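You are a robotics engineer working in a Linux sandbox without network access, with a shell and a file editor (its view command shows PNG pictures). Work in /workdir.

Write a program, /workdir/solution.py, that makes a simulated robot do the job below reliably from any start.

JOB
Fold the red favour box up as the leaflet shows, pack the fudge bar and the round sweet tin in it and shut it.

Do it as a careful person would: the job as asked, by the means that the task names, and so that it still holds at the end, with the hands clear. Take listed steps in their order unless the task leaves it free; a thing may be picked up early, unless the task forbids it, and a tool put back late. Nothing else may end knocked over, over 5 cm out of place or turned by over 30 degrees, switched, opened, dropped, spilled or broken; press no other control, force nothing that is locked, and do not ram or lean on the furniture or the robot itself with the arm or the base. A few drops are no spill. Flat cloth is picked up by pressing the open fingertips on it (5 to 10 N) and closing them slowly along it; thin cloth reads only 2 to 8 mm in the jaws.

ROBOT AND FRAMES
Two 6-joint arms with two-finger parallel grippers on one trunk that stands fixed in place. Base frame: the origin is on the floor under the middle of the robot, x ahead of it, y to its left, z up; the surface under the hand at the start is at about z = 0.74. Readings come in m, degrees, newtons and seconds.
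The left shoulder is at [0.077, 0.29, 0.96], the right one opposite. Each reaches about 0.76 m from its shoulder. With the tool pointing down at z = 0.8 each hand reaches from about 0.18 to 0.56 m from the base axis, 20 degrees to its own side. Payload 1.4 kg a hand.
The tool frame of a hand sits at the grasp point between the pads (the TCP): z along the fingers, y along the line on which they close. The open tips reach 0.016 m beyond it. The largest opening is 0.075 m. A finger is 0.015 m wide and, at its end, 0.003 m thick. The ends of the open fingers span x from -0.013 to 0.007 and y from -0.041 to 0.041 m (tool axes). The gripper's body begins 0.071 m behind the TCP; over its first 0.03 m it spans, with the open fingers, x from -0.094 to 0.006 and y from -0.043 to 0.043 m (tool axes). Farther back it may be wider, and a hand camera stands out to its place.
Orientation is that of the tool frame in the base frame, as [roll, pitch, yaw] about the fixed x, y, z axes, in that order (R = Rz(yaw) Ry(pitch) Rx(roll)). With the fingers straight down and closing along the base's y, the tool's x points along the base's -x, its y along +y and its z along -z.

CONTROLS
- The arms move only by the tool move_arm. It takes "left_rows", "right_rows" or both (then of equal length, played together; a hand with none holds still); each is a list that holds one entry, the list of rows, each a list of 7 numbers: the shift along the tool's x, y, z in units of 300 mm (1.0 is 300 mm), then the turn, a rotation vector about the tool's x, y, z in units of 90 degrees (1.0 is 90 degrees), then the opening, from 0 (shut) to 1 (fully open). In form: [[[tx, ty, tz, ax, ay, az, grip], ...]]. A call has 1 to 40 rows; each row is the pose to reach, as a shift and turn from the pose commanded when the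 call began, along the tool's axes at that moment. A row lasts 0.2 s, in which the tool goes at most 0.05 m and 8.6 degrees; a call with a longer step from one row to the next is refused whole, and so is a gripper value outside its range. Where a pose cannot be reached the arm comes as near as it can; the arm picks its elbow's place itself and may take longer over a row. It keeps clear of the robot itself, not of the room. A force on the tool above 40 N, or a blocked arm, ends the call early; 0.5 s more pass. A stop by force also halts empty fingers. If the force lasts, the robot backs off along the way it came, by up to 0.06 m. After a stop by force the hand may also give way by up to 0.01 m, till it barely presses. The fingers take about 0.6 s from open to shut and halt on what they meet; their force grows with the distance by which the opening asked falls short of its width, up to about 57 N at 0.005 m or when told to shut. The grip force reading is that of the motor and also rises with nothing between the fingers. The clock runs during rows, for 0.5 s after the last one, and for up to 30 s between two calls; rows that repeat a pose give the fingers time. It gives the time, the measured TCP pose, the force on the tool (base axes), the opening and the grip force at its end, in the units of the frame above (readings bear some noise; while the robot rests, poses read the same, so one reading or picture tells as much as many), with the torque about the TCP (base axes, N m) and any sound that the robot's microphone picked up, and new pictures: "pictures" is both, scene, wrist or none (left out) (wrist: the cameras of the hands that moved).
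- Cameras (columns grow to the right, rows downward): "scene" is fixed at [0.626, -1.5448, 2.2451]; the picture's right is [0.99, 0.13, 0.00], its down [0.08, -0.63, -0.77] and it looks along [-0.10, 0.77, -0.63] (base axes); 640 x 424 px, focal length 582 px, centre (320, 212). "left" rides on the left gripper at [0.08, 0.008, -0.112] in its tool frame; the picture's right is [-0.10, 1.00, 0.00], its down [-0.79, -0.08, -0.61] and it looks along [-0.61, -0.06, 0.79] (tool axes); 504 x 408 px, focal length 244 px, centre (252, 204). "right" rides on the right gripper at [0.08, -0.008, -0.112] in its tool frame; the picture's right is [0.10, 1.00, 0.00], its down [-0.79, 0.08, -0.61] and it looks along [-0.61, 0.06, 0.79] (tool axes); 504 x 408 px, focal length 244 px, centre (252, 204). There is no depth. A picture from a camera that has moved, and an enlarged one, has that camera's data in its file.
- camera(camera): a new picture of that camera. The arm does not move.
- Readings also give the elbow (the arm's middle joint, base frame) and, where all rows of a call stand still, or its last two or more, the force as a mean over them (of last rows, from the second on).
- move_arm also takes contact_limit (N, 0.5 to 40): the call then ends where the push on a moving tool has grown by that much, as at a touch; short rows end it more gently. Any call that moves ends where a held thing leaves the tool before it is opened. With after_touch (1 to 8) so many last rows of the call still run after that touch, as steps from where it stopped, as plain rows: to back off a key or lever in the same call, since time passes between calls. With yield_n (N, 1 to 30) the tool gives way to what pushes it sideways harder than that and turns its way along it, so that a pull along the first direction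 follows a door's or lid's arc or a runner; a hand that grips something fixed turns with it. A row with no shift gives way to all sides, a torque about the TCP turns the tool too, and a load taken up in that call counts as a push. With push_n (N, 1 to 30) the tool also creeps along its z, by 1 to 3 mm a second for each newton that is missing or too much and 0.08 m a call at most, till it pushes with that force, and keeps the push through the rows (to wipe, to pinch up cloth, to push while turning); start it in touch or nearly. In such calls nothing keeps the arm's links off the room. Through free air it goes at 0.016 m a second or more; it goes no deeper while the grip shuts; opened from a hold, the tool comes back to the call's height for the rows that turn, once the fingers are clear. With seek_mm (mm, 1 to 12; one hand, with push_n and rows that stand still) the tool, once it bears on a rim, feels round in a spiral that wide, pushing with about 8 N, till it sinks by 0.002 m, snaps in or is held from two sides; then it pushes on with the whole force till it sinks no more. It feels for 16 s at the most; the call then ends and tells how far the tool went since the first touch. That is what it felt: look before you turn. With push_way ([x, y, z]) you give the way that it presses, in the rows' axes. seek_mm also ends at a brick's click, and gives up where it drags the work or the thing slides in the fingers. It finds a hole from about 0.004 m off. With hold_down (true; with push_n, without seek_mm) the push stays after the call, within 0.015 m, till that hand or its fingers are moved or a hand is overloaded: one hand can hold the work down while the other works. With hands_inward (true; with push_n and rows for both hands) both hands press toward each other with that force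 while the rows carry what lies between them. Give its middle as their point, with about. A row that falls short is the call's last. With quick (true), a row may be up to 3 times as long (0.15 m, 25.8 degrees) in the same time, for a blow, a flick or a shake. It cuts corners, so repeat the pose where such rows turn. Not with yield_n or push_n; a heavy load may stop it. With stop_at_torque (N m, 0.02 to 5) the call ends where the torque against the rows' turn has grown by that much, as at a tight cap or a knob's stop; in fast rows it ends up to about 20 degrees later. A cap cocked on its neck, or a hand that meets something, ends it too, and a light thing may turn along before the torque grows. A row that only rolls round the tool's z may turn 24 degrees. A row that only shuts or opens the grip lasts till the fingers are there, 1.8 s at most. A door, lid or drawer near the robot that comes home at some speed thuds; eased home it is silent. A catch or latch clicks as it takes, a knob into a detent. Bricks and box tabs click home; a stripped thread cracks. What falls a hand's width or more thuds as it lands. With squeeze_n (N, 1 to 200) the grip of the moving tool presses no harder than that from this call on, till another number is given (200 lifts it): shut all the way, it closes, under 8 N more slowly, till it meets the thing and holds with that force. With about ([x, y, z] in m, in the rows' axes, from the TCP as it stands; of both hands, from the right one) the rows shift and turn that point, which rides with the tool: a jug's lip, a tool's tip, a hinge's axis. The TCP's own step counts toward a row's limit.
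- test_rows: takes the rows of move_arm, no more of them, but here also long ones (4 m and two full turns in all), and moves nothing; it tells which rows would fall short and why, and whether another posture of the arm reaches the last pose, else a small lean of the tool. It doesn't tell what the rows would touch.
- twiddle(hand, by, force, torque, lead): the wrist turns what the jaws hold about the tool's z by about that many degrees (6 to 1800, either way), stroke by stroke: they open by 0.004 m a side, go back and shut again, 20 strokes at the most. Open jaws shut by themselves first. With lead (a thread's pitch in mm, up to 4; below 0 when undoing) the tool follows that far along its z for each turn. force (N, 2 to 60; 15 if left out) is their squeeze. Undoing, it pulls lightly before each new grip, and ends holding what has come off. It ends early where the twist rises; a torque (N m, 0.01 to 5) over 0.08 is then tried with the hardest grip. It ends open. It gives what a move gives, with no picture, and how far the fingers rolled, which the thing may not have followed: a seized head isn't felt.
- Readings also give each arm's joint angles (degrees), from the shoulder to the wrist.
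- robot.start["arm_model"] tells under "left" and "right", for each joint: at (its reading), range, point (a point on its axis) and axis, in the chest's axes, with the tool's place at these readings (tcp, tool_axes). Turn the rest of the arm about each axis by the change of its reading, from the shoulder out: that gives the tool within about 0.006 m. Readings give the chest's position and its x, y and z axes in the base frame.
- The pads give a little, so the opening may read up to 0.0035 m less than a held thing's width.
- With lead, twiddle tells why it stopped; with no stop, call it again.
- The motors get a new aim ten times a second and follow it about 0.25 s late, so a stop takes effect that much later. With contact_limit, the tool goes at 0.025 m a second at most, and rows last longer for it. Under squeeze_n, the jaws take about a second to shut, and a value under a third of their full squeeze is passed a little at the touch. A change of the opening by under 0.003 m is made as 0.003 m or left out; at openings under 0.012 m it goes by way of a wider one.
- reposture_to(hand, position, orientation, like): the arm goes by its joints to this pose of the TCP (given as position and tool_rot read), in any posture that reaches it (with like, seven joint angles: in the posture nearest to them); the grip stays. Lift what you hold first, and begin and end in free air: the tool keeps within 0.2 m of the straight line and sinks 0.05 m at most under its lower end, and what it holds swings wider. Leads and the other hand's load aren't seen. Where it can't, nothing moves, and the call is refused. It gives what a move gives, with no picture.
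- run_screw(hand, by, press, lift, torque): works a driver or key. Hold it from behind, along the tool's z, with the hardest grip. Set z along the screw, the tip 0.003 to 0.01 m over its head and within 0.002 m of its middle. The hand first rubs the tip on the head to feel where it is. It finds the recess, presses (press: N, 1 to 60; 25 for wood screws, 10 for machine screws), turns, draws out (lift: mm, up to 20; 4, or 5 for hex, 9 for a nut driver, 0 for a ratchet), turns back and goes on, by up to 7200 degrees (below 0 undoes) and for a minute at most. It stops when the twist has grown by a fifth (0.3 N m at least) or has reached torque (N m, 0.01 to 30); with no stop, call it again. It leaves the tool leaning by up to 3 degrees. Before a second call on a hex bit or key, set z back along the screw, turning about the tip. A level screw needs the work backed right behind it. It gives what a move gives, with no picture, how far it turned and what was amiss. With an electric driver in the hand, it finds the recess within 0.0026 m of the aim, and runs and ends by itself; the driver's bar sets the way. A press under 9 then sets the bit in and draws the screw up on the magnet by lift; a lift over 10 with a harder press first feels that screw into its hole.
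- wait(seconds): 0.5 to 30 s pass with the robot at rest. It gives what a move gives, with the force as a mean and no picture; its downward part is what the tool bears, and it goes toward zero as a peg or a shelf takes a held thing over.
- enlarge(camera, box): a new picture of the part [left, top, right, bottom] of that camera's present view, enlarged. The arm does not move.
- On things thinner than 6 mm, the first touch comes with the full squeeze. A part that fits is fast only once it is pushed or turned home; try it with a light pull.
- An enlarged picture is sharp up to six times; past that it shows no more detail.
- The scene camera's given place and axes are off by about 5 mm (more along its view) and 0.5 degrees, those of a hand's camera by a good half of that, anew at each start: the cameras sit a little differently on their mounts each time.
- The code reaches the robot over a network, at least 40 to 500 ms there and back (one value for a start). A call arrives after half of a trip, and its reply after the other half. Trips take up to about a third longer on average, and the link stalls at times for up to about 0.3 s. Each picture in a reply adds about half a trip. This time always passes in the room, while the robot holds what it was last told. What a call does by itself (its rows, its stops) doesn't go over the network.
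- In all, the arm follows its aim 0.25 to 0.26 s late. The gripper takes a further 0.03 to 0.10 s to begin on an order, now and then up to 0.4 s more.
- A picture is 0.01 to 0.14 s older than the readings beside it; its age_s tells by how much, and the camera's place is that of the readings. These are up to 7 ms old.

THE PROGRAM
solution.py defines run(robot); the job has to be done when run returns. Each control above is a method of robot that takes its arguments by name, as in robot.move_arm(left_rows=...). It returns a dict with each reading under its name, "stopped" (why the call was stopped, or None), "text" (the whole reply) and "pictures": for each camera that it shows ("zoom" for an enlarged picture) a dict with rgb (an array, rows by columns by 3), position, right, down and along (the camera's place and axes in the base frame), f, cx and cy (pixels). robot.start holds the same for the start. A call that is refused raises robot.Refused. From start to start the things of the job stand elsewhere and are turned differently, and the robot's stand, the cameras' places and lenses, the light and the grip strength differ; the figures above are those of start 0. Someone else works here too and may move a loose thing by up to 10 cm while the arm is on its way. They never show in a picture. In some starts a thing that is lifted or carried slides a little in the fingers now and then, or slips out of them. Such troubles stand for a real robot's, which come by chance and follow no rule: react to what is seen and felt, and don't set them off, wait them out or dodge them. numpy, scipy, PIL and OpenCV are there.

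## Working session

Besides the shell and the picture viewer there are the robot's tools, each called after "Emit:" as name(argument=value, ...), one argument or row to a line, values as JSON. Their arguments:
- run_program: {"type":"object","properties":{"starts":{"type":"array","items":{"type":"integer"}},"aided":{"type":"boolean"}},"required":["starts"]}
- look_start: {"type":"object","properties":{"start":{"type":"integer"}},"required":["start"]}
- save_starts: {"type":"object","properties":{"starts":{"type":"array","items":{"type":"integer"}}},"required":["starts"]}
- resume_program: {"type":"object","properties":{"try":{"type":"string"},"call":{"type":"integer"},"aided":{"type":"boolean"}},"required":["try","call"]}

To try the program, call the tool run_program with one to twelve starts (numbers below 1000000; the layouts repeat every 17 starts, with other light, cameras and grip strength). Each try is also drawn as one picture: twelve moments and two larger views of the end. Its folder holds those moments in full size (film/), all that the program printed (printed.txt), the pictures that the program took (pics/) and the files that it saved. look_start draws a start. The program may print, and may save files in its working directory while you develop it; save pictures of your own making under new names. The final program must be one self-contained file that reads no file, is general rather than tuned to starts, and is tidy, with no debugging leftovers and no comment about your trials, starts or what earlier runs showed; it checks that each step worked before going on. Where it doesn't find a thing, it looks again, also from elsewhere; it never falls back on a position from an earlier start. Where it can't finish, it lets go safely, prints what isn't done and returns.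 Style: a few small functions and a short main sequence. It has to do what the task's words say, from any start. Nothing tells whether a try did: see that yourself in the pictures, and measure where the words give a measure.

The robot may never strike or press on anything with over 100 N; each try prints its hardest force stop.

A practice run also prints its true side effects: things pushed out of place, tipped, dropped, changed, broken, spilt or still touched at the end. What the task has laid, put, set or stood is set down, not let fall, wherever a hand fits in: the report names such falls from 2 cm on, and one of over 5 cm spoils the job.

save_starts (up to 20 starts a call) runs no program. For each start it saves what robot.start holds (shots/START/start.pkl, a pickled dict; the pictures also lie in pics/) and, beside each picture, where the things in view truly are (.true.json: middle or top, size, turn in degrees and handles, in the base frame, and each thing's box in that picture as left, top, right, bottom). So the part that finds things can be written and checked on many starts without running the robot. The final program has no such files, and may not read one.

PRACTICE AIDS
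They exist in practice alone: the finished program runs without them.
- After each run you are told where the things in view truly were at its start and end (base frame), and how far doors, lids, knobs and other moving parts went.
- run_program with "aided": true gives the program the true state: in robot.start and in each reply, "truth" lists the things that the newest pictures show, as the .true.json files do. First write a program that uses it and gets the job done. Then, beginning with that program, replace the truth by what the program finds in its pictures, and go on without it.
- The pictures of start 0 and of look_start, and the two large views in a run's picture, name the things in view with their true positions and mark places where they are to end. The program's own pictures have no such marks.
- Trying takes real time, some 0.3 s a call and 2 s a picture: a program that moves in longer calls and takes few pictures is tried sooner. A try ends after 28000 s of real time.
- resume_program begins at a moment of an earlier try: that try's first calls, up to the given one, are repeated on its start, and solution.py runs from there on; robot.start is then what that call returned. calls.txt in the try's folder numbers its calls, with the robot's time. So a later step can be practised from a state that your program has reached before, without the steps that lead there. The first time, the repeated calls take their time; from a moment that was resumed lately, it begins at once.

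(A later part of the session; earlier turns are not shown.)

Emit:
run_program(
  starts=[14],
  aided=true,
)

```text
start 14: the program ran to its end; ended at 63 s after 39 calls; force stops 0; side effects: favour is still touched; picture: runs/007_start14/film.png
truly, at the start (base frame, m): red favour box middle [0.358, 0.186, 0.741], turned -72.0 degrees; fudge bar middle [0.646, -0.065, 0.758], turned -151.0 degrees; red favour box inside top [0.362, 0.187, 0.743], turned -72.0 degrees; round sweet tin middle [0.691, -0.16, 0.759], turned -155.0 degrees; red favour box front wall middle [0.264, 0.155, 0.741], turned to 0.0 degrees (shut 90.0, open 0.0); red favour box left outer wall middle [0.314, 0.32, 0.741], turned to 0.0 degrees (shut 90.0, open 0.0); red favour box left front ear middle [0.223, 0.284, 0.741], turned to -0.0 degrees (shut 90.0, open 0.0); red favour box back wall middle [0.452, 0.216, 0.741], turned to -0.0 degrees (shut 90.0, open 0.0); red favour box left wall top middle [0.303, 0.354, 0.741], turned to 0.0 degrees (shut 90.0, open 0.0); red favour box left back ear middle [0.409, 0.344, 0.741], turned to 0.0 degrees (shut 90.0, open 0.0); red favour box left inner wall middle [0.292, 0.387, 0.741], turned to 0.0 degrees (shut 90.0, open 0.0); red favour box right outer wall middle [0.402, 0.052, 0.741], turned to 0.0 degrees (shut 90.0, open 0.0); red favour box right front ear middle [0.307, 0.027, 0.741], turned to -0.0 degrees (shut 90.0, open 0.0); red favour box right back ear middle [0.493, 0.088, 0.741], turned to 0.0 degrees (shut 90.0, open 0.0); red favour box right wall top middle [0.413, 0.017, 0.741], turned to 0.0 degrees (shut 90.0, open 0.0); red favour box lid middle [0.545, 0.247, 0.741], turned to 0.0 degrees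 (shut 90.0, open 0.0)
truly, at the end (base frame, m): red favour box middle [0.367, 0.191, 0.741], turned -75.0 degrees; fudge bar middle [0.646, -0.065, 0.758], turned -151.0 degrees; red favour box inside top [0.371, 0.192, 0.743], turned -75.0 degrees; round sweet tin middle [0.691, -0.16, 0.759], turned -155.0 degrees; red favour box right outer wall middle [0.403, 0.054, 0.741], turned to 0.0 degrees (shut 90.0, open 0.0); red favour box front wall middle [0.272, 0.166, 0.742], turned to 0.1 degrees (shut 90.0, open 0.0); red favour box right wall top middle [0.412, 0.019, 0.741], turned to 0.0 degrees (shut 90.0, open 0.0); red favour box right back ear middle [0.496, 0.085, 0.742], turned to 0.0 degrees (shut 90.0, open 0.0); red favour box left front ear middle [0.239, 0.296, 0.742], turned to -0.0 degrees (shut 90.0, open 0.0); red favour box right inner wall middle [0.421, -0.015, 0.742], turned to -0.0 degrees (shut 90.0, open 0.0); red favour box back wall middle [0.463, 0.216, 0.741], turned to 0.0 degrees (shut 90.0, open 0.0); red favour box right front ear middle [0.307, 0.035, 0.742], turned to 0.0 degrees (shut 90.0, open 0.0); red favour box left outer wall middle [0.332, 0.327, 0.741], turned to -0.0 degrees (shut 90.0, open 0.0); red favour box right lid wing middle [0.59, 0.123, 0.742], turned to 0.0 degrees (shut 90.0, open 0.0); red favour box lid middle [0.558, 0.24, 0.741], turned to -0.0 degrees (shut 90.0, open 0.0); red favour box left wall top middle [0.323, 0.362, 0.741], turned to 0.0 degrees (shut 90.0, open 0.0)
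truly, parts that move: red favour box front wall turns from 90 (shut) to 0 (open) degrees: 0 at the start, 0 to 0.1 on the way, 0.1 at the end; red favour box left outer wall turns from 90 (shut) to 0 (open) degrees: 0 at the start, 0 to 0 on the way, -0 at the end; red favour box left front ear turns from 90 (shut) to 0 (open) degrees: -0 at the start, -0 to -0 on the way, -0 at the end; red favour box back wall turns from 90 (shut) to 0 (open) degrees: -0 at the start, -0 to -0 on the way, 0 at the end; red favour box left wall top turns from 90 (shut) to 0 (open) degrees: 0 at the start, 0 to 0 on the way, 0 at the end; red favour box left back ear turns from 90 (shut) to 0 (open) degrees: 0 at the start, 0 to 0 on the way, -0 at the end; red favour box left inner wall turns from 90 (shut) to 0 (open) degrees: 0 at the start, 0 to 0 on the way, -0 at the end; red favour box right outer wall turns from 90 (shut) to 0 (open) degrees: 0 at the start, 0 to 0 on the way, 0 at the end
```

```bash
cd /workdir; dev/last.sh 3 0.7
```

```text
/workdir/runs/007_start14
4  r m-c -1 0 7 F 3 -2 10 [358 186 1 -72 0] 
8 -0.0005539751889818145 l m-c -3 -2 1 F 2 0 9 [358 186 1 -72 0] 
9 0.138 l m-c -4 -8 0 F 1 -2 12 [358 186 1 -72 0] 
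10 0.133 l m-c -4 -12 -1 F 2 -4 10 [358 186 1 -72 0] 
11 0.128 l m-c -4 -17 -2 F 2 -6 8 [358 186 1 -72 0] 
12 0.124 l m-c -4 -21 -2 F 2 -7 13 [358 186 1 -72 0] 
13 0.12 l m-c -4 -24 -3 F 1 -7 10 [358 186 1 -72 0] 
14 0.116 l m-c -5 -24 -3 F 2 -7 8 [358 186 1 -72 0] 
15 0.112 l m-c -7 -23 -2 F 1 -7 6 [358 186 1 -72 0] 
16 0.108 l m-c -8 -24 -2 F 1 -9 7 [358 186 1 -72 0] 
18 5 l m-c -6 -10 -4 F 0 -1 -2 [365 190 1 -75 0] 
19 10 l m-c -3 -3 -4 F 1 -1 -2 [367 191 1 -75 0] 
20 20 l m-c -3 -2 -3 F 0 1 -2 [367 191 1 -75 0] 
21 30 l m-c -2 -3 -4 F 0 0 -2 [367 191 1 -75 0] 
23 45 l m-c -2 -2 -4 F 1 -1 -2 [367 191 1 -75 0] 
24 60 l m-c -2 -2 -4 F 0 0 -1 [367 191 1 -75 0] 
25 75 l m-c -2 -1 -3 F -1 -2 -1 [367 191 1 -75 0] 
26 90 l m-c -2 -1 -3 F -1 -2 0 [367 191 1 -75 0] 
27 off l m-c 1 -1 -1 F 2 1 -1 [367 191 1 -75 0] 
28 low l m-c -5 -2 14 F 0 0 1 [367 191 1 -75 0] 
29 30 l m-c -4 -1 10 F 0 0 -2 [367 191 1 -75 0] 
30 back l m-c -8 -3 10 F 1 1 -1 [367 191 1 -75 0] 
31 60 l m-c -4 -2 9 F 0 0 -1 [367 191 1 -75 0] 
32 back l m-c -6 -3 12 F 2 1 -1 [367 191 1 -75 0] 
33 90 l m-c -3 1 11 F -1 -1 0 [367 191 1 -75 0] 
34 back l m-c -9 -2 12 F 2 0 -1 [367 191 1 -75 0] 
35 120 l m-c -6 -3 11 F -1 -3 0 [367 191 1 -75 0] 
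36 back l m-c -6 -4 12 F 2 1 -1 [367 191 1 -75 0] 
37 150 l m-c -6 -13 21 F -2 -1 1 [367 191 1 -75 0] 
38 back l m-c -7 -11 22 F 1 2 0 [367 191 1 -75 0] 
39 wait l m-c -6 -12 22 F 1 1 0 [367 191 1 -75 0] 
```

```bash
cd /workdir/dev; python3 - <<'E'
s=open('lib0.py').read()
s=s.replace("""        s.last=r
""","""        s.last=r
        for l in r.get('text','').split('\\n'):
            if s.n>1 and not l.startswith(('clock','left_','right_','chest')) and not any(k in l for k in('joints allow','as was asked','its own')) and l: print('  NOTE',s.n,l[:200])
""")
s=s.replace("""            s.cmd[h]=T
""","""            s.cmd[h]=T
            if not r['stopped']: builtins.print(json.dumps([s.n,h,joints(h,T)[:6].tolist(),joints(h,s.meas(h))[:6].tolist(),r[h+'_ft_force'],r[h+'_torque']]),file=open('dat.txt','a'))
""")
s+='''
def tipzoom(b,h,name,pt,w=45):
    sg=1 if h=='left' else -1
    d=np.array(pt)-[0.08,0.008*sg,-0.112];z=d@[-0.61,-0.06*sg,0.79]
    u=252+244*(d@[-0.1*sg,1,0])/z;v=204+244*(d@[-0.79,-0.08*sg,-0.61])/z
    r=b.take(b.robot.enlarge(camera=h,box=[int(u-w*1.2),int(v-w),int(u+w*1.2),int(v+w)]))
    Image.fromarray(r['pictures']['zoom']['rgb']).save(name+'.png')
def snap(b,cam,name):
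    b.take(b.robot.camera(camera=cam));Image.fromarray(b.last['pictures'][cam]['rgb']).save(name+'.png')
'''
open('lib0.py','w').write(s)
E
cat > e3.py <<'E'
def run(robot):
    b=Bot(robot);B=b.box();L,R='left','right'
    T=B@at([0.03,0.04,0.003],tool([-0.5,0.5,-1],[0.7,-1,0]),[0,0,0.016])
    b.repose(R,pose([0,0,0.08])@T);b.go(R,pose([0,0,0.015])@T,grip=0.0);touch(b,R,T,press=0.012);b.show(R)
    Rr=tool([0,0.12,-1],[-1,0,0])
    pt=[0,0.0375*(-1 if Rr[2,1]>0 else 1),0.016]
    P=lambda y,z,Rr=Rr:B@at([-0.03,-y,z],Rr,pt)
    b.repose(L,P(0.142,0.08));b.go(L,P(0.142,0.015));dz=touch(b,L,P(0.142,0),press=-0.002);b.show(L,dz)
    tipzoom(b,L,'z0',pt)
    for x in [0.136,0.130,0.125,0.12,0.115]:
        b.go(L,P(x,dz),step=0.005);b.show(L,x)
    tipzoom(b,L,'z1',pt)
    for a in [5,10,20,30,45,60]:
        t=np.radians(a);r=0.065
        b.go(L,P(0.0665+(x-0.0665)*np.cos(t),dz+r*np.sin(t)),step=0.01);b.show(L,a)
        if a==10: tipzoom(b,L,'z2',pt)
    b.go(L,P(0.15,0.07));b.show(L,'off')
    b.go(L,P(0.15,dz));b.show(L,'low')
    if b.T['front wall']['now']<5: return
    for a in [60,90,120,150]:
        t=np.radians(np.linspace(5,a,8));r=0.045
        b.path(L,[P(0.0665+r*np.cos(u),dz+r*np.sin(u)) for u in t]);b.show(L,a)
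        b.path(L,[P(0.0665+r*np.cos(u),dz+r*np.sin(u)) for u in t[::-1]]+[P(0.14,dz+0.005)]);b.show(L,'back')
    b.take(robot.wait(seconds=5));b.show(L,'wait')
E
cat lib0.py e3.py > ../solution.py; python3 dry.py 12
```

```text
LIMIT call 1 right [0.485 0.201 0.836] [ 48.  80.  14.  52.  -6.   3. -29.]
LIMIT call 2 right [0.485 0.201 0.771] [ 48.  87.  14.  45.  -6.   3. -21.]
LIMIT call 3 right [0.485 0.201 0.736] [ 48.  90.  14.  41.  -6.   3. -20.]
LIMIT call 4 right [0.485 0.201 0.724] [ 48.  92.  14.  40.  -6.   3. -20.]
calls 24
```

```bash
cd /workdir/dev; sed -i 's/at(\[0.03,0.04,0.003\],tool(\[-0.5,0.5,-1\]/at([0.04,0.02,0.003],tool([-0.6,0.5,-1]/' e3.py; cat lib0.py e3.py > ../solution.py; python3 dry.py 9
```

```text
calls 24
```

Emit:
run_program(
  starts=[9],
  aided=true,
)

```text
start 9: the program crashed; ended at 0 s after 1 calls; force stops 0; side effects: none; picture: runs/008_start9/film.png
truly, at the start (base frame, m): red favour box middle [0.395, 0.23, 0.741], turned -80.0 degrees; fudge bar middle [0.452, -0.164, 0.758], turned -131.0 degrees; red favour box inside top [0.399, 0.23, 0.743], turned -80.0 degrees; round sweet tin middle [0.526, -0.239, 0.759], turned -135.0 degrees; shredded paper tuft middle [0.378, -0.616, 0.983], turned -60.0 degrees; shredded paper tuft middle [0.299, -0.661, 0.983], turned -60.0 degrees; left small pail handle middle [0.397, -0.658, 0.929], turned to -0.0 degrees (shut 0.0, open 266.0); small tin pail middle [0.362, -0.678, 0.925], turned -60.0 degrees; red favour box front wall middle [0.298, 0.213, 0.741], turned to 0.0 degrees (shut 90.0, open 0.0); red favour box right front ear middle [0.322, 0.08, 0.741], turned to -0.0 degrees (shut 90.0, open 0.0); red favour box right outer wall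 middle [0.419, 0.091, 0.741], turned to 0.0 degrees (shut 90.0, open 0.0); red favour box left front ear middle [0.276, 0.346, 0.741], turned to -0.0 degrees (shut 90.0, open 0.0); red favour box right wall top middle [0.425, 0.055, 0.741], turned to 0.0 degrees (shut 90.0, open 0.0); red favour box left outer wall middle [0.372, 0.369, 0.741], turned to 0.0 degrees (shut 90.0, open 0.0); red favour box right inner wall middle [0.431, 0.02, 0.741], turned to 0.0 degrees (shut 90.0, open 0.0); red favour box back wall middle [0.493, 0.246, 0.741], turned to -0.0 degrees (shut 90.0, open 0.0)
truly, at the end (base frame, m): red favour box middle [0.395, 0.23, 0.741], turned -80.0 degrees; fudge bar middle [0.452, -0.164, 0.758], turned -131.0 degrees; red favour box inside top [0.399, 0.23, 0.743], turned -80.0 degrees; round sweet tin middle [0.526, -0.239, 0.759], turned -135.0 degrees; shredded paper tuft middle [0.378, -0.616, 0.983], turned -60.0 degrees; shredded paper tuft middle [0.299, -0.661, 0.983], turned -60.0 degrees; left small pail handle middle [0.397, -0.658, 0.929], turned to -0.0 degrees (shut 0.0, open 266.0); small tin pail middle [0.362, -0.678, 0.925], turned -60.0 degrees; red favour box front wall middle [0.298, 0.213, 0.741], turned to 0.0 degrees (shut 90.0, open 0.0); red favour box right front ear middle [0.322, 0.08, 0.741], turned to -0.0 degrees (shut 90.0, open 0.0); red favour box right outer wall middle [0.419, 0.091, 0.741], turned to 0.0 degrees (shut 90.0, open 0.0); red favour box left front ear middle [0.276, 0.346, 0.741], turned to -0.0 degrees (shut 90.0, open 0.0); red favour box right wall top middle [0.425, 0.055, 0.741], turned to 0.0 degrees (shut 90.0, open 0.0); red favour box left outer wall middle [0.372, 0.369, 0.741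], turned to 0.0 degrees (shut 90.0, open 0.0); red favour box right inner wall middle [0.431, 0.02, 0.741], turned to 0.0 degrees (shut 90.0, open 0.0); red favour box back wall middle [0.493, 0.246, 0.741], turned to -0.0 degrees (shut 90.0, open 0.0)
truly, parts that move: left small pail handle turns from 0 (shut) to 266 (open) degrees: -0 at the start, -0 to -0 on the way, -0 at the end; red favour box front wall turns from 90 (shut) to 0 (open) degrees: 0 at the start, 0 to 0 on the way, 0 at the end; red favour box right front ear turns from 90 (shut) to 0 (open) degrees: -0 at the start, -0 to -0 on the way, -0 at the end; red favour box right outer wall turns from 90 (shut) to 0 (open) degrees: 0 at the start, 0 to 0 on the way, 0 at the end; red favour box left front ear turns from 90 (shut) to 0 (open) degrees: -0 at the start, -0 to -0 on the way, -0 at the end; red favour box right wall top turns from 90 (shut) to 0 (open) degrees: 0 at the start, 0 to 0 on the way, 0 at the end; red favour box left outer wall turns from 90 (shut) to 0 (open) degrees: 0 at the start, 0 to 0 on the way, 0 at the end; red favour box right inner wall turns from 90 (shut) to 0 (open) degrees: 0 at the start, 0 to 0 on the way, 0 at the end
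Traceback (most recent call last):
  File "solution.py", line 96, in run
    b.repose(R,pose([0,0,0.08])@T);b.go(R,pose([0,0,0.015])@T,grip=0.0);touch(b,R,T,press=0.012);b.show(R)
    ~~~~~~~~^^^^^^^^^^^^^^^^^^^^^^
  File "solution.py", line 37, in repose
    s.take(s.robot.reposture_to(hand=h,position=T[:3,3].tolist(),orientation=Rot.from_matrix(T[:3,:3]).as_euler('xyz',degrees=True).tolist()))
           ~~~~~~~~~~~~~~~~~~~~^^^^^^^^^^^^^^^^^^^^^^^^^^^^^^^^^^^^^^^^^^^^^^^^^^^^^^^^^^^^^^^^^^^^^^^^^^^^^^^^^^^^^^^^^^^^^^^^^^^^^^^^^^^^^^
Refused: it found no way there; nothing moved
```

```bash
cd /workdir; dev/last.sh 3 0.7
```

```text
/workdir/runs/008_start9
```

```bash
cd /workdir/dev; python3 - <<'E'
s=open('e3.py').read()
s=s.replace("    T=B@at([0.04","    b.repose(L,pose([0.3,0.36,0.9],B[:3,:3]@tool([0,0.12,-1],[-1,0,0])))\n    T=B@at([0.06")
s=s.replace("at([-0.03,-y,z]","at([-0.04,-y,z]")
open('e3.py','w').write(s)
E
cat lib0.py e3.py > ../solution.py; python3 dry.py 9
```

```text
calls 25
```

Emit:
run_program(
  starts=[9],
  aided=true,
)

```text
start 9: the program ran to its end; ended at 28 s after 25 calls; force stops 0; side effects: favour is still touched; favour front is still touched; picture: runs/009_start9/film.png
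truly, at the start (base frame, m): red favour box middle [0.395, 0.23, 0.741], turned -80.0 degrees; fudge bar middle [0.452, -0.164, 0.758], turned -131.0 degrees; red favour box inside top [0.399, 0.23, 0.743], turned -80.0 degrees; round sweet tin middle [0.526, -0.239, 0.759], turned -135.0 degrees; shredded paper tuft middle [0.378, -0.616, 0.983], turned -60.0 degrees; shredded paper tuft middle [0.299, -0.661, 0.983], turned -60.0 degrees; left small pail handle middle [0.397, -0.658, 0.929], turned to -0.0 degrees (shut 0.0, open 266.0); small tin pail middle [0.362, -0.678, 0.925], turned -60.0 degrees; red favour box front wall middle [0.298, 0.213, 0.741], turned to 0.0 degrees (shut 90.0, open 0.0); red favour box right front ear middle [0.322, 0.08, 0.741], turned to -0.0 degrees (shut 90.0, open 0.0); red favour box right outer wall middle [0.419, 0.091, 0.741], turned to 0.0 degrees (shut 90.0, open 0.0); red favour box left front ear middle [0.276, 0.346, 0.741], turned to -0.0 degrees (shut 90.0, open 0.0); red favour box right wall top middle [0.425, 0.055, 0.741], turned to 0.0 degrees (shut 90.0, open 0.0); red favour box left outer wall middle [0.372, 0.369, 0.741], turned to 0.0 degrees (shut 90.0, open 0.0); red favour box right inner wall middle [0.431, 0.02, 0.741], turned to 0.0 degrees (shut 90.0, open 0.0); red favour box back wall middle [0.493, 0.246, 0.741], turned to -0.0 degrees (shut 90.0, open 0.0)
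truly, at the end (base frame, m): red favour box middle [0.402, 0.237, 0.741], turned -81.0 degrees; fudge bar middle [0.452, -0.164, 0.758], turned -131.0 degrees; red favour box inside top [0.406, 0.237, 0.743], turned -81.0 degrees; round sweet tin middle [0.526, -0.239, 0.759], turned -135.0 degrees; red favour box front wall middle [0.304, 0.221, 0.741], turned to 0.0 degrees (shut 90.0, open 0.0); red favour box right outer wall middle [0.424, 0.097, 0.742], turned to 0.0 degrees (shut 90.0, open 0.0); red favour box left front ear middle [0.284, 0.354, 0.742], turned to 0.0 degrees (shut 90.0, open 0.0); red favour box right back ear middle [0.52, 0.119, 0.742], turned to 0.0 degrees (shut 90.0, open 0.0); red favour box right wall top middle [0.43, 0.062, 0.742], turned to -0.0 degrees (shut 90.0, open 0.0); red favour box back wall middle [0.5, 0.252, 0.741], turned to -0.0 degrees (shut 90.0, open 0.0); red favour box right front ear middle [0.327, 0.088, 0.742], turned to 0.0 degrees (shut 90.0, open 0.0); red favour box right inner wall middle [0.436, 0.027, 0.742], turned to -0.0 degrees (shut 90.0, open 0.0); red favour box left outer wall middle [0.379, 0.376, 0.742], turned to 0.0 degrees (shut 90.0, open 0.0); red favour box right lid wing middle [0.616, 0.148, 0.742], turned to 0.0 degrees (shut 90.0, open 0.0); red favour box left wall top middle [0.374, 0.411, 0.742], turned to -0.0 degrees (shut 90.0, open 0.0); red favour box lid middle [0.596, 0.268, 0.741], turned to 0.0 degrees (shut 90.0, open 0.0)
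truly, parts that move: left small pail handle turns from 0 (shut) to 266 (open) degrees: -0 at the start, -0 to -0 on the way, -0 at the end; red favour box front wall turns from 90 (shut) to 0 (open) degrees: 0 at the start, 0 to 1.3 on the way, 0 at the end; red favour box right front ear turns from 90 (shut) to 0 (open) degrees: -0 at the start, -0 to -0 on the way, 0 at the end; red favour box right outer wall turns from 90 (shut) to 0 (open) degrees: 0 at the start, 0 to 0 on the way, 0 at the end; red favour box left front ear turns from 90 (shut) to 0 (open) degrees: -0 at the start, -0 to -0 on the way, 0 at the end; red favour box right wall top turns from 90 (shut) to 0 (open) degrees: 0 at the start, 0 to 0 on the way, -0 at the end; red favour box left outer wall turns from 90 (shut) to 0 (open) degrees: 0 at the start, 0 to 0.1 on the way, 0 at the end; red favour box right inner wall turns from 90 (shut) to 0 (open) degrees: 0 at the start, 0 to 0 on the way, -0 at the end
```

```bash
cd /workdir; dev/last.sh 3 0.7
```

```text
/workdir/runs/009_start9
5  r m-c -3 3 9 F 5 -6 14 [399 234 1 -80 0] 
9 -0.0017539751889817934 l m-c -1 -3 -2 F 1 0 0 [400 236 1 -80 0] 
11 0.136 l m-c -1 -2 -1 F 0 -2 0 [400 236 1 -80 0] 
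12 0.13 l m-c -1 -3 0 F 0 -2 2 [400 236 1 -80 0] 
13 0.125 l m-c -1 -3 -1 F -1 -1 0 [400 236 1 -80 0] 
14 0.12 l m-c -1 -3 -1 F 0 -1 0 [400 236 1 -80 0] 
15 0.115 l m-c -2 -6 -2 F 0 -3 2 [401 236 1 -80 0] 
17 5 l m-c -2 -6 -4 F 1 0 -2 [401 236 1 -81 0] fw:1
18 10 l m-c -1 -4 -3 F 0 -1 -1 [402 237 1 -81 0] fw:1
20 20 l m-c -1 -3 -3 F 1 -1 -2 [402 237 1 -81 0] fw:1
21 30 l m-c 0 -2 -2 F 1 -1 -1 [402 237 1 -81 0] fw:1
22 45 l m-c 0 -2 -3 F 1 0 -1 [402 237 1 -81 0] fw:1
23 60 l m-c 0 -1 -3 F 0 0 -1 [402 237 1 -81 0] fw:1
24 off l m-c 2 0 -2 F 0 1 0 [402 237 1 -81 0] fw:1
25 low l m-c -6 -12 0 F 1 0 2 [402 237 1 -81 0] 
```

View /workdir/pics/z.png

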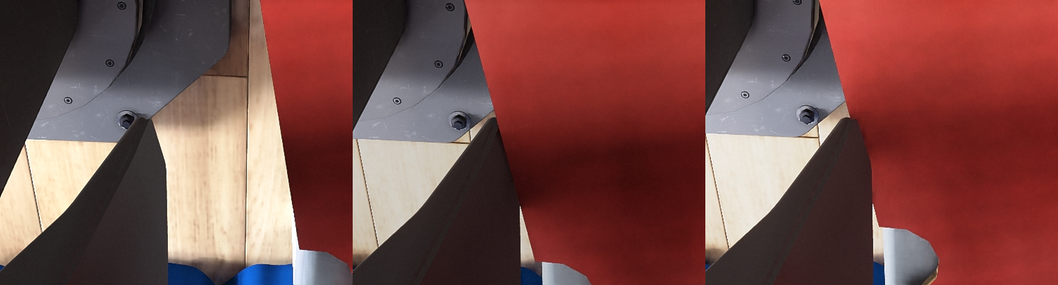

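```bash
cd /workdir/dev; cat > e4.py <<'E'
def run(robot):
    b=Bot(robot);B=pose([0.395,0.23,0.74],rot('z',-80));L,R='left','right'
    Rr=tool([0,0.12,-1],[-1,0,0])
    pt=[0,0.0375*(-1 if Rr[2,1]>0 else 1),0.016]
    P=lambda y,z,Rr=Rr:B@at([-0.04,-y,z],Rr,pt)
    dz=-0.00175;b.cmd[L]=P(0.115,dz);b.grip[L]=1
    for x in [0.11,0.105]:
        b.go(L,P(x,dz),step=0.005);b.show(L,x)
    for a in [5,10,20,30,45,60]:
        t=np.radians(a);r=0.065
        b.go(L,P(0.055+(x-0.055)*np.cos(t),dz+r*np.sin(t)),step=0.01);b.show(L,a)
        if a==30: tipzoom(b,L,'z2',pt)
    b.go(L,P(0.14,0.07));b.show(L,'off')
    b.go(L,P(0.14,dz+0.003));b.show(L,'low')
    if b.T['front wall']['now']<5: return
    for a in [60,90,120,150]:
        t=np.radians(np.linspace(5,a,8));r=0.05
        b.path(L,[P(0.055+r*np.cos(u),dz+r*np.sin(u)) for u in t]);b.show(L,a)
        b.path(L,[P(0.055+r*np.cos(u),dz+r*np.sin(u)) for u in t[::-1]]+[P(0.13,dz+0.005)]);b.show(L,'back')
    b.take(robot.wait(seconds=5));b.show(L,'wait')
E
cat lib0.py e4.py > ../solution.py
```

```text
(no output)
```

Emit:
resume_program(
  try="009_start9",
  call=15,
  aided=true,
)

```text
start 9: the program ran to its end; ended at 30 s after 11 calls; force stops 0; side effects: favour is still touched; picture: runs/010_start9/film.png
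truly, at the start (base frame, m): red favour box middle [0.395, 0.23, 0.741], turned -80.0 degrees; fudge bar middle [0.452, -0.164, 0.758], turned -131.0 degrees; red favour box inside top [0.399, 0.23, 0.743], turned -80.0 degrees; round sweet tin middle [0.526, -0.239, 0.759], turned -135.0 degrees; shredded paper tuft middle [0.378, -0.616, 0.983], turned -60.0 degrees; shredded paper tuft middle [0.299, -0.661, 0.983], turned -60.0 degrees; left small pail handle middle [0.397, -0.658, 0.929], turned to -0.0 degrees (shut 0.0, open 266.0); small tin pail middle [0.362, -0.678, 0.925], turned -60.0 degrees; red favour box front wall middle [0.298, 0.213, 0.741], turned to 0.0 degrees (shut 90.0, open 0.0); red favour box right front ear middle [0.322, 0.08, 0.741], turned to -0.0 degrees (shut 90.0, open 0.0); red favour box right outer wall middle [0.419, 0.091, 0.741], turned to 0.0 degrees (shut 90.0, open 0.0); red favour box left front ear middle [0.276, 0.346, 0.741], turned to -0.0 degrees (shut 90.0, open 0.0); red favour box right wall top middle [0.425, 0.055, 0.741], turned to 0.0 degrees (shut 90.0, open 0.0); red favour box left outer wall middle [0.372, 0.369, 0.741], turned to 0.0 degrees (shut 90.0, open 0.0); red favour box right inner wall middle [0.431, 0.02, 0.741], turned to 0.0 degrees (shut 90.0, open 0.0); red favour box back wall middle [0.493, 0.246, 0.741], turned to -0.0 degrees (shut 90.0, open 0.0)
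truly, at the end (base frame, m): red favour box middle [0.409, 0.237, 0.741], turned -81.0 degrees; fudge bar middle [0.452, -0.164, 0.758], turned -131.0 degrees; red favour box inside top [0.413, 0.238, 0.743], turned -81.0 degrees; round sweet tin middle [0.526, -0.239, 0.759], turned -135.0 degrees; red favour box front wall middle [0.311, 0.222, 0.742], turned to 0.1 degrees (shut 90.0, open 0.0); red favour box right outer wall middle [0.43, 0.098, 0.742], turned to 0.0 degrees (shut 90.0, open 0.0); red favour box left front ear middle [0.292, 0.356, 0.742], turned to 0.0 degrees (shut 90.0, open 0.0); red favour box right wall top middle [0.435, 0.062, 0.742], turned to -0.0 degrees (shut 90.0, open 0.0); red favour box right back ear middle [0.526, 0.119, 0.742], turned to 0.0 degrees (shut 90.0, open 0.0); red favour box back wall middle [0.507, 0.252, 0.741], turned to -0.0 degrees (shut 90.0, open 0.0); red favour box right front ear middle [0.332, 0.089, 0.742], turned to 0.0 degrees (shut 90.0, open 0.0); red favour box right inner wall middle [0.441, 0.028, 0.742], turned to -0.0 degrees (shut 90.0, open 0.0); red favour box left outer wall middle [0.388, 0.377, 0.742], turned to 0.0 degrees (shut 90.0, open 0.0); red favour box left wall top middle [0.382, 0.412, 0.742], turned to -0.0 degrees (shut 90.0, open 0.0); red favour box right lid wing middle [0.623, 0.147, 0.742], turned to 0.0 degrees (shut 90.0, open 0.0); red favour box lid middle [0.603, 0.267, 0.741], turned to 0.0 degrees (shut 90.0, open 0.0)
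truly, parts that move: left small pail handle turns from 0 (shut) to 266 (open) degrees: -0 at the start, -0 to -0 on the way, -0 at the end; red favour box front wall turns from 90 (shut) to 0 (open) degrees: 0 at the start, 0 to 0.4 on the way, 0.1 at the end; red favour box right front ear turns from 90 (shut) to 0 (open) degrees: -0 at the start, -0 to -0 on the way, 0 at the end; red favour box right outer wall turns from 90 (shut) to 0 (open) degrees: 0 at the start, 0 to 0 on the way, 0 at the end; red favour box left front ear turns from 90 (shut) to 0 (open) degrees: -0 at the start, -0 to -0 on the way, 0 at the end; red favour box right wall top turns from 90 (shut) to 0 (open) degrees: 0 at the start, 0 to 0 on the way, -0 at the end; red favour box left outer wall turns from 90 (shut) to 0 (open) degrees: 0 at the start, 0 to 0.1 on the way, 0 at the end; red favour box right inner wall turns from 90 (shut) to 0 (open) degrees: 0 at the start, 0 to 0 on the way, -0 at the end
```

```bash
cd /workdir; dev/last.sh 3 0.7; cat $(ls -d runs/* | tail -1)/calls.txt | head -3
```

```text
/workdir/runs/010_start9
1 0.11 l m-c -3 -7 -1 F 0 -3 2 [404 237 2 -81 0] 
2 0.105 l m-c -3 -11 -1 F 0 -6 6 [404 237 1 -81 0] 
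3 5 l m-c -3 -10 -4 F 0 -1 -2 [405 237 1 -81 0] 
4 10 l m-c 1 -4 -3 F 0 0 -3 [409 237 1 -81 0] 
5 20 l m-c 1 -3 -4 F 0 0 -1 [409 237 1 -81 0] 
6 30 l m-c 2 -2 -4 F 1 0 -1 [409 237 1 -81 0] 
8 45 l m-c 1 -2 -3 F 0 2 -2 [409 237 1 -81 0] 
  NOTE 9 left hand out of reach, approached as far as the arm can: row 2 (row 2: the arm would meet the other arm; short by 0.005 m and 0.0 degrees)
9 60 l m-c 1 -8 -8 F 1 0 -2 [409 237 1 -81 0] 
10 off l m-c 3 -4 -6 F 1 1 0 [409 237 1 -81 0] 
11 low l m-c -5 -15 -3 F -1 0 0 [409 237 1 -81 0] 
1 1.5 s reposture_to
2 3.3 s reposture_to
3 5.0 s move_arm
```

```bash
cd /workdir/dev; cat > e5.py <<'E'
def run(robot):
    b=Bot(robot);B=b.box();rng=np.random.default_rng(1)
    park={'left':pose([0.27,0.42,1.0],rot('y',180)),'right':pose([0.27,-0.38,1.0],rot('y',180))}
    for h in park: b.repose(h,park[h])
    b.zoom((B@[0,0.08,0,1])[:3],0.27,'s0')
    for i,(x,y) in enumerate([(-.14,-.03),(.14,-.03),(-.08,.19),(.08,.19)]): b.zoom((B@[x,y,0,1])[:3],0.125,f's{i+1}')
    out=[]
    for h in park:
        n=0
        while n<13:
            p=(B@[rng.uniform(-.2,.05)*(1 if h=='left' else -1),rng.uniform(-.1,.2),rng.uniform(.09,.24),1])[:3]
            z=np.r_[rng.uniform(-.9,.9,2),-1];a=rng.uniform(0,6.3)
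            T=pose(p,tool(z,[np.cos(a),np.sin(a),0]));q=joints(h,T)
            c=(T@[.08,0,-.112,1])[:3];d=T[:3,:3]@[-.3,0,.95]
            hit=inv(B)@[*(c+d*(0.74-c[2])/d[2]),1]
            if abs(q[3])>82 or abs(q[5])>110 or q[6]<8 or p[0]<.26 or c[0]<.2 or c[2]<.9 or np.hypot(hit[0],hit[1]-.07)>.12: continue
            try: b.repose(h,T)
            except robot.Refused: print('refused',h,q.round());continue
            b.take(robot.wait(seconds=0.5));r=b.r
            b.take(robot.camera(camera=h));n+=1
            out.append(dict(h=h,cmd=T,meas=b.meas(h),F=r[h+'_ft_force'],M=r[h+'_torque'],q=r[h+'_joint angles'],pic=b.last['pictures'][h]))
        b.go(h,b.cmd[h],grip=0,pictures='wrist');r=b.r
        out.append(dict(h=h,cmd=T,meas=b.meas(h),F=r[h+'_ft_force'],M=r[h+'_torque'],q=r[h+'_joint angles'],pic=b.last['pictures'][h]))
        b.repose(h,park[h])
    import pickle;pickle.dump((B,out),open('cal.pkl','wb'))
E
cat lib0.py e5.py > ../solution.py; python3 dry.py 7
```

```text
calls 89
```

Emit:
run_program(
  starts=[7,14,11],
  aided=true,
)

```text
start 7: the program ran to its end; ended at 90 s after 89 calls; force stops 0; side effects: none; picture: runs/011_start7/film.png
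truly, at the start (base frame, m): red favour box middle [0.28, 0.199, 0.741], turned -78.0 degrees; fudge bar middle [0.629, -0.1, 0.758], turned 38.0 degrees; red favour box inside top [0.284, 0.2, 0.743], turned -78.0 degrees; round sweet tin middle [0.571, -0.013, 0.759], turned 34.0 degrees; red favour box left back ear middle [0.347, 0.352, 0.741], turned to 0.0 degrees (shut 90.0, open 0.0); red favour box back wall middle [0.377, 0.22, 0.741], turned to -0.0 degrees (shut 90.0, open 0.0); red favour box left outer wall middle [0.25, 0.337, 0.741], turned to 0.0 degrees (shut 90.0, open 0.0); red favour box left wall top middle [0.242, 0.372, 0.741], turned to 0.0 degrees (shut 90.0, open 0.0); red favour box left lid wing middle [0.447, 0.36, 0.741], turned to 0.0 degrees (shut 90.0, open 0.0); red favour box lid middle [0.472, 0.241, 0.741], turned to 0.0 degrees (shut 90.0, open 0.0); red favour box left inner wall middle [0.235, 0.407, 0.741], turned to 0.0 degrees (shut 90.0, open 0.0); red favour box left front ear middle [0.156, 0.31, 0.741], turned to -0.0 degrees (shut 90.0, open 0.0); red favour box front wall middle [0.183, 0.178, 0.741], turned to 0.0 degrees (shut 90.0, open 0.0); red favour box right back ear middle [0.404, 0.088, 0.741], turned to 0.0 degrees (shut 90.0, open 0.0); red favour box right outer wall middle [0.31, 0.062, 0.741], turned to 0.0 degrees (shut 90.0, open 0.0); red favour box tuck flap middle [0.563, 0.261, 0.741], turned to -0.0 degrees (shut 90.0, open 0.0)
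truly, at the end (base frame, m): red favour box middle [0.28, 0.199, 0.741], turned -78.0 degrees; fudge bar middle [0.629, -0.1, 0.758], turned 38.0 degrees; red favour box inside top [0.284, 0.2, 0.743], turned -78.0 degrees; round sweet tin middle [0.571, -0.013, 0.759], turned 34.0 degrees; red favour box left inner wall middle [0.235, 0.407, 0.741], turned to 0.0 degrees (shut 90.0, open 0.0); red favour box left wall top middle [0.242, 0.372, 0.741], turned to 0.0 degrees (shut 90.0, open 0.0); red favour box left outer wall middle [0.25, 0.337, 0.741], turned to 0.0 degrees (shut 90.0, open 0.0); red favour box left back ear middle [0.347, 0.352, 0.741], turned to 0.0 degrees (shut 90.0, open 0.0); red favour box left front ear middle [0.156, 0.31, 0.741], turned to -0.0 degrees (shut 90.0, open 0.0); red favour box left lid wing middle [0.447, 0.36, 0.741], turned to 0.0 degrees (shut 90.0, open 0.0); red favour box back wall middle [0.377, 0.22, 0.741], turned to -0.0 degrees (shut 90.0, open 0.0); red favour box front wall middle [0.183, 0.178, 0.741], turned to 0.0 degrees (shut 90.0, open 0.0); red favour box lid middle [0.472, 0.241, 0.741], turned to 0.0 degrees (shut 90.0, open 0.0); leaflet middle [0.594, 0.549, 0.873], turned -47.0 degrees; water jug middle [0.46, -0.7, 0.865], turned 135.0 degrees; red favour box tuck flap middle [0.563, 0.261, 0.741], turned to -0.0 degrees (shut 90.0, open 0.0)
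truly, parts that move: red favour box left back ear turns from 90 (shut) to 0 (open) degrees: 0 at the start, 0 to 0 on the way, 0 at the end; red favour box back wall turns from 90 (shut) to 0 (open) degrees: -0 at the start, -0 to -0 on the way, -0 at the end; red favour box left outer wall turns from 90 (shut) to 0 (open) degrees: 0 at the start, 0 to 0 on the way, 0 at the end; red favour box left wall top turns from 90 (shut) to 0 (open) degrees: 0 at the start, 0 to 0 on the way, 0 at the end; red favour box left lid wing turns from 90 (shut) to 0 (open) degrees: 0 at the start, 0 to 0 on the way, 0 at the end; red favour box lid turns from 90 (shut) to 0 (open) degrees: 0 at the start, 0 to 0 on the way, 0 at the end; red favour box left inner wall turns from 90 (shut) to 0 (open) degrees: 0 at the start, 0 to 0 on the way, 0 at the end; red favour box left front ear turns from 90 (shut) to 0 (open) degrees: -0 at the start, -0 to -0 on the way, -0 at the end

start 14: the program ran to its end; ended at 96 s after 89 calls; force stops 0; side effects: none; picture: runs/011_start14/film.png
truly, at the start (base frame, m): red favour box middle [0.358, 0.186, 0.741], turned -72.0 degrees; fudge bar middle [0.646, -0.065, 0.758], turned -151.0 degrees; red favour box inside top [0.362, 0.187, 0.743], turned -72.0 degrees; round sweet tin middle [0.691, -0.16, 0.759], turned -155.0 degrees; red favour box front wall middle [0.264, 0.155, 0.741], turned to 0.0 degrees (shut 90.0, open 0.0); red favour box left outer wall middle [0.314, 0.32, 0.741], turned to 0.0 degrees (shut 90.0, open 0.0); red favour box left front ear middle [0.223, 0.284, 0.741], turned to -0.0 degrees (shut 90.0, open 0.0); red favour box back wall middle [0.452, 0.216, 0.741], turned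 to -0.0 degrees (shut 90.0, open 0.0); red favour box left wall top middle [0.303, 0.354, 0.741], turned to 0.0 degrees (shut 90.0, open 0.0); red favour box left back ear middle [0.409, 0.344, 0.741], turned to 0.0 degrees (shut 90.0, open 0.0); red favour box left inner wall middle [0.292, 0.387, 0.741], turned to 0.0 degrees (shut 90.0, open 0.0); red favour box right outer wall middle [0.402, 0.052, 0.741], turned to 0.0 degrees (shut 90.0, open 0.0); red favour box right front ear middle [0.307, 0.027, 0.741], turned to -0.0 degrees (shut 90.0, open 0.0); red favour box right back ear middle [0.493, 0.088, 0.741], turned to 0.0 degrees (shut 90.0, open 0.0); red favour box right wall top middle [0.413, 0.017, 0.741], turned to 0.0 degrees (shut 90.0, open 0.0); red favour box lid middle [0.545, 0.247, 0.741], turned to 0.0 degrees (shut 90.0, open 0.0)
truly, at the end (base frame, m): red favour box middle [0.358, 0.186, 0.741], turned -72.0 degrees; fudge bar middle [0.646, -0.065, 0.758], turned -151.0 degrees; red favour box inside top [0.362, 0.187, 0.743], turned -72.0 degrees; round sweet tin middle [0.691, -0.16, 0.759], turned -155.0 degrees; red favour box left inner wall middle [0.292, 0.387, 0.741], turned to 0.0 degrees (shut 90.0, open 0.0); red favour box left wall top middle [0.303, 0.354, 0.741], turned to 0.0 degrees (shut 90.0, open 0.0); red favour box left outer wall middle [0.314, 0.32, 0.741], turned to 0.0 degrees (shut 90.0, open 0.0); red favour box left front ear middle [0.223, 0.284, 0.741], turned to -0.0 degrees (shut 90.0, open 0.0); red favour box left back ear middle [0.409, 0.344, 0.741], turned to 0.0 degrees (shut 90.0, open 0.0); red favour box left lid wing middle [0.508, 0.362, 0.741], turned to 0.0 degrees (shut 90.0, open 0.0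); red favour box front wall middle [0.264, 0.155, 0.741], turned to 0.0 degrees (shut 90.0, open 0.0); red favour box back wall middle [0.452, 0.216, 0.741], turned to -0.0 degrees (shut 90.0, open 0.0); red favour box lid middle [0.545, 0.247, 0.741], turned to 0.0 degrees (shut 90.0, open 0.0); water jug middle [0.566, -0.664, 0.865], turned 135.0 degrees
truly, parts that move: red favour box front wall turns from 90 (shut) to 0 (open) degrees: 0 at the start, 0 to 0 on the way, 0 at the end; red favour box left outer wall turns from 90 (shut) to 0 (open) degrees: 0 at the start, 0 to 0 on the way, 0 at the end; red favour box left front ear turns from 90 (shut) to 0 (open) degrees: -0 at the start, -0 to -0 on the way, -0 at the end; red favour box back wall turns from 90 (shut) to 0 (open) degrees: -0 at the start, -0 to -0 on the way, -0 at the end; red favour box left wall top turns from 90 (shut) to 0 (open) degrees: 0 at the start, 0 to 0 on the way, 0 at the end; red favour box left back ear turns from 90 (shut) to 0 (open) degrees: 0 at the start, 0 to 0 on the way, 0 at the end; red favour box left inner wall turns from 90 (shut) to 0 (open) degrees: 0 at the start, 0 to 0 on the way, 0 at the end; red favour box right outer wall turns from 90 (shut) to 0 (open) degrees: 0 at the start, 0 to 0 on the way, 0 at the end

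start 11: the program ran to its end; ended at 80 s after 89 calls; force stops 0; side effects: none; picture: runs/011_start11/film.png
truly, at the start (base frame, m): red favour box middle [0.367, 0.196, 0.741], turned -89.0 degrees; fudge bar middle [0.439, -0.191, 0.758], turned 132.0 degrees; red favour box inside top [0.371, 0.196, 0.743], turned -89.0 degrees; round sweet tin middle [0.356, -0.255, 0.759], turned 128.0 degrees; sweets parts board middle [0.4, -0.221, 0.744], turned 128.0 degrees; red favour box front wall middle [0.268, 0.194, 0.741], turned to 0.0 degrees (shut 90.0, open 0.0); red favour box right front ear middle [0.271, 0.06, 0.741], turned to -0.0 degrees (shut 90.0, open 0.0); red favour box right inner wall middle [0.37, -0.017, 0.741], turned to 0.0 degrees (shut 90.0, open 0.0); red favour box right outer wall middle [0.369, 0.055, 0.741], turned to 0.0 degrees (shut 90.0, open 0.0); red favour box right wall top middle [0.369, 0.019, 0.741], turned to 0.0 degrees (shut 90.0, open 0.0); red favour box back wall middle [0.466, 0.197, 0.741], turned to -0.0 degrees (shut 90.0, open 0.0); red favour box right back ear middle [0.467, 0.062, 0.741], turned to 0.0 degrees (shut 90.0, open 0.0); red favour box left front ear middle [0.268, 0.329, 0.741], turned to -0.0 degrees (shut 90.0, open 0.0); red favour box left outer wall middle [0.365, 0.337, 0.741], turned to 0.0 degrees (shut 90.0, open 0.0); red favour box left wall top middle [0.365, 0.372, 0.741], turned to 0.0 degrees (shut 90.0, open 0.0); red favour box left back ear middle [0.463, 0.332, 0.741], turned to 0.0 degrees (shut 90.0, open 0.0)
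truly, at the end (base frame, m): red favour box middle [0.367, 0.196, 0.741], turned -89.0 degrees; fudge bar middle [0.439, -0.191, 0.758], turned 132.0 degrees; red favour box inside top [0.371, 0.196, 0.743], turned -89.0 degrees; round sweet tin middle [0.356, -0.255, 0.759], turned 128.0 degrees; red favour box left front ear middle [0.268, 0.329, 0.741], turned to -0.0 degrees (shut 90.0, open 0.0); red favour box left inner wall middle [0.365, 0.408, 0.741], turned to 0.0 degrees (shut 90.0, open 0.0); red favour box left wall top middle [0.365, 0.372, 0.741], turned to 0.0 degrees (shut 90.0, open 0.0); red favour box left outer wall middle [0.365, 0.337, 0.741], turned to 0.0 degrees (shut 90.0, open 0.0); small tin pail middle [0.262, -0.678, 0.925], turned -60.0 degrees; sweets parts board middle [0.4, -0.221, 0.744], turned 128.0 degrees; red favour box left back ear middle [0.463, 0.332, 0.741], turned to 0.0 degrees (shut 90.0, open 0.0); red favour box front wall middle [0.268, 0.194, 0.741], turned to 0.0 degrees (shut 90.0, open 0.0); red favour box back wall middle [0.466, 0.197, 0.741], turned to -0.0 degrees (shut 90.0, open 0.0); red favour box left lid wing middle [0.563, 0.319, 0.741], turned to 0.0 degrees (shut 90.0, open 0.0); red favour box right front ear middle [0.271, 0.06, 0.741], turned to -0.0 degrees (shut 90.0, open 0.0); red favour box lid middle [0.564, 0.198, 0.741], turned to 0.0 degrees (shut 90.0, open 0.0)
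truly, parts that move: red favour box front wall turns from 90 (shut) to 0 (open) degrees: 0 at the start, 0 to 0 on the way, 0 at the end; red favour box right front ear turns from 90 (shut) to 0 (open) degrees: -0 at the start, -0 to -0 on the way, -0 at the end; red favour box right inner wall turns from 90 (shut) to 0 (open) degrees: 0 at the start, 0 to 0 on the way, 0 at the end; red favour box right outer wall turns from 90 (shut) to 0 (open) degrees: 0 at the start, 0 to 0 on the way, 0 at the end; red favour box right wall top turns from 90 (shut) to 0 (open) degrees: 0 at the start, 0 to 0 on the way, 0 at the end; red favour box back wall turns from 90 (shut) to 0 (open) degrees: -0 at the start, -0 to -0 on the way, -0 at the end; red favour box right back ear turns from 90 (shut) to 0 (open) degrees: 0 at the start, 0 to 0 on the way, 0 at the end; red favour box left front ear turns from 90 (shut) to 0 (open) degrees: -0 at the start, -0 to -0 on the way, -0 at the end
```

```bash
cd /workdir; ls runs; cat runs/01[123]*/log.txt; cd dev; cat > rect.py <<'E'
from util import *
d=glob.glob('/workdir/runs/01*_start7')[0]
B,_=pickle.load(open(d+'/cal.pkl','rb'))
xs=np.arange(-0.27,0.27,0.0004);ys=np.arange(0.34,-0.16,-0.0004)
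X,Y=np.meshgrid(xs,ys);P=np.stack([X,Y,0*X+0.003],-1)@B[:3,:3].T+B[:3,3]
out=np.zeros(X.shape+(3,),np.uint8)
for f in sorted(glob.glob(d+'/pics/*zoom.png'))[:5]:
    p=loadpic(f);uv=proj(p,P).astype(np.float32)-0.5
    im=cv2.remap(p['rgb'],uv[...,0],uv[...,1],cv2.INTER_CUBIC)
    m=(uv[...,0]>2)&(uv[...,1]>2)&(uv[...,0]<p['rgb'].shape[1]-3)&(uv[...,1]<p['rgb'].shape[0]-3)
    out[m]=im[m]
Image.fromarray(out).save('/workdir/pics/blank.png')
E
python3 rect.py
```

```text
002_start4
003_start5
004_start5
005_start4
006_start14
007_start14
008_start9
009_start9
010_start9
011_start11
011_start14
011_start7
  NOTE 10 taken
  NOTE 13 taken
  NOTE 16 taken
  NOTE 19 taken
  NOTE 22 taken
  NOTE 25 taken
  NOTE 28 taken
  NOTE 31 taken
  NOTE 34 taken
  NOTE 37 taken
  NOTE 40 taken
  NOTE 43 taken
  NOTE 46 taken
  NOTE 51 taken
  NOTE 54 taken
  NOTE 57 taken
  NOTE 60 taken
  NOTE 63 taken
  NOTE 66 taken
  NOTE 69 taken
  NOTE 72 taken
  NOTE 75 taken
  NOTE 78 taken
  NOTE 81 taken
  NOTE 84 taken
  NOTE 87 taken
  NOTE 10 taken
  NOTE 13 taken
  NOTE 16 taken
  NOTE 19 taken
  NOTE 22 taken
  NOTE 25 taken
  NOTE 28 taken
  NOTE 31 taken
  NOTE 34 taken
  NOTE 37 taken
  NOTE 40 taken
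  NOTE 43 taken
  NOTE 46 taken
  NOTE 51 taken
  NOTE 54 taken
  NOTE 57 taken
  NOTE 60 taken
  NOTE 63 taken
  NOTE 66 taken
  NOTE 69 taken
  NOTE 72 taken
  NOTE 75 taken
  NOTE 78 taken
  NOTE 81 taken
  NOTE 84 taken
  NOTE 87 taken
  NOTE 10 taken
  NOTE 13 taken
  NOTE 16 taken
  NOTE 19 taken
  NOTE 22 taken
  NOTE 25 taken
  NOTE 28 taken
  NOTE 31 taken
  NOTE 34 taken
  NOTE 37 taken
  NOTE 40 taken
  NOTE 43 taken
  NOTE 46 taken
  NOTE 51 taken
  NOTE 54 taken
  NOTE 57 taken
  NOTE 60 taken
  NOTE 63 taken
  NOTE 66 taken
  NOTE 69 taken
  NOTE 72 taken
  NOTE 75 taken
  NOTE 78 taken
  NOTE 81 taken
  NOTE 84 taken
  NOTE 87 taken
```

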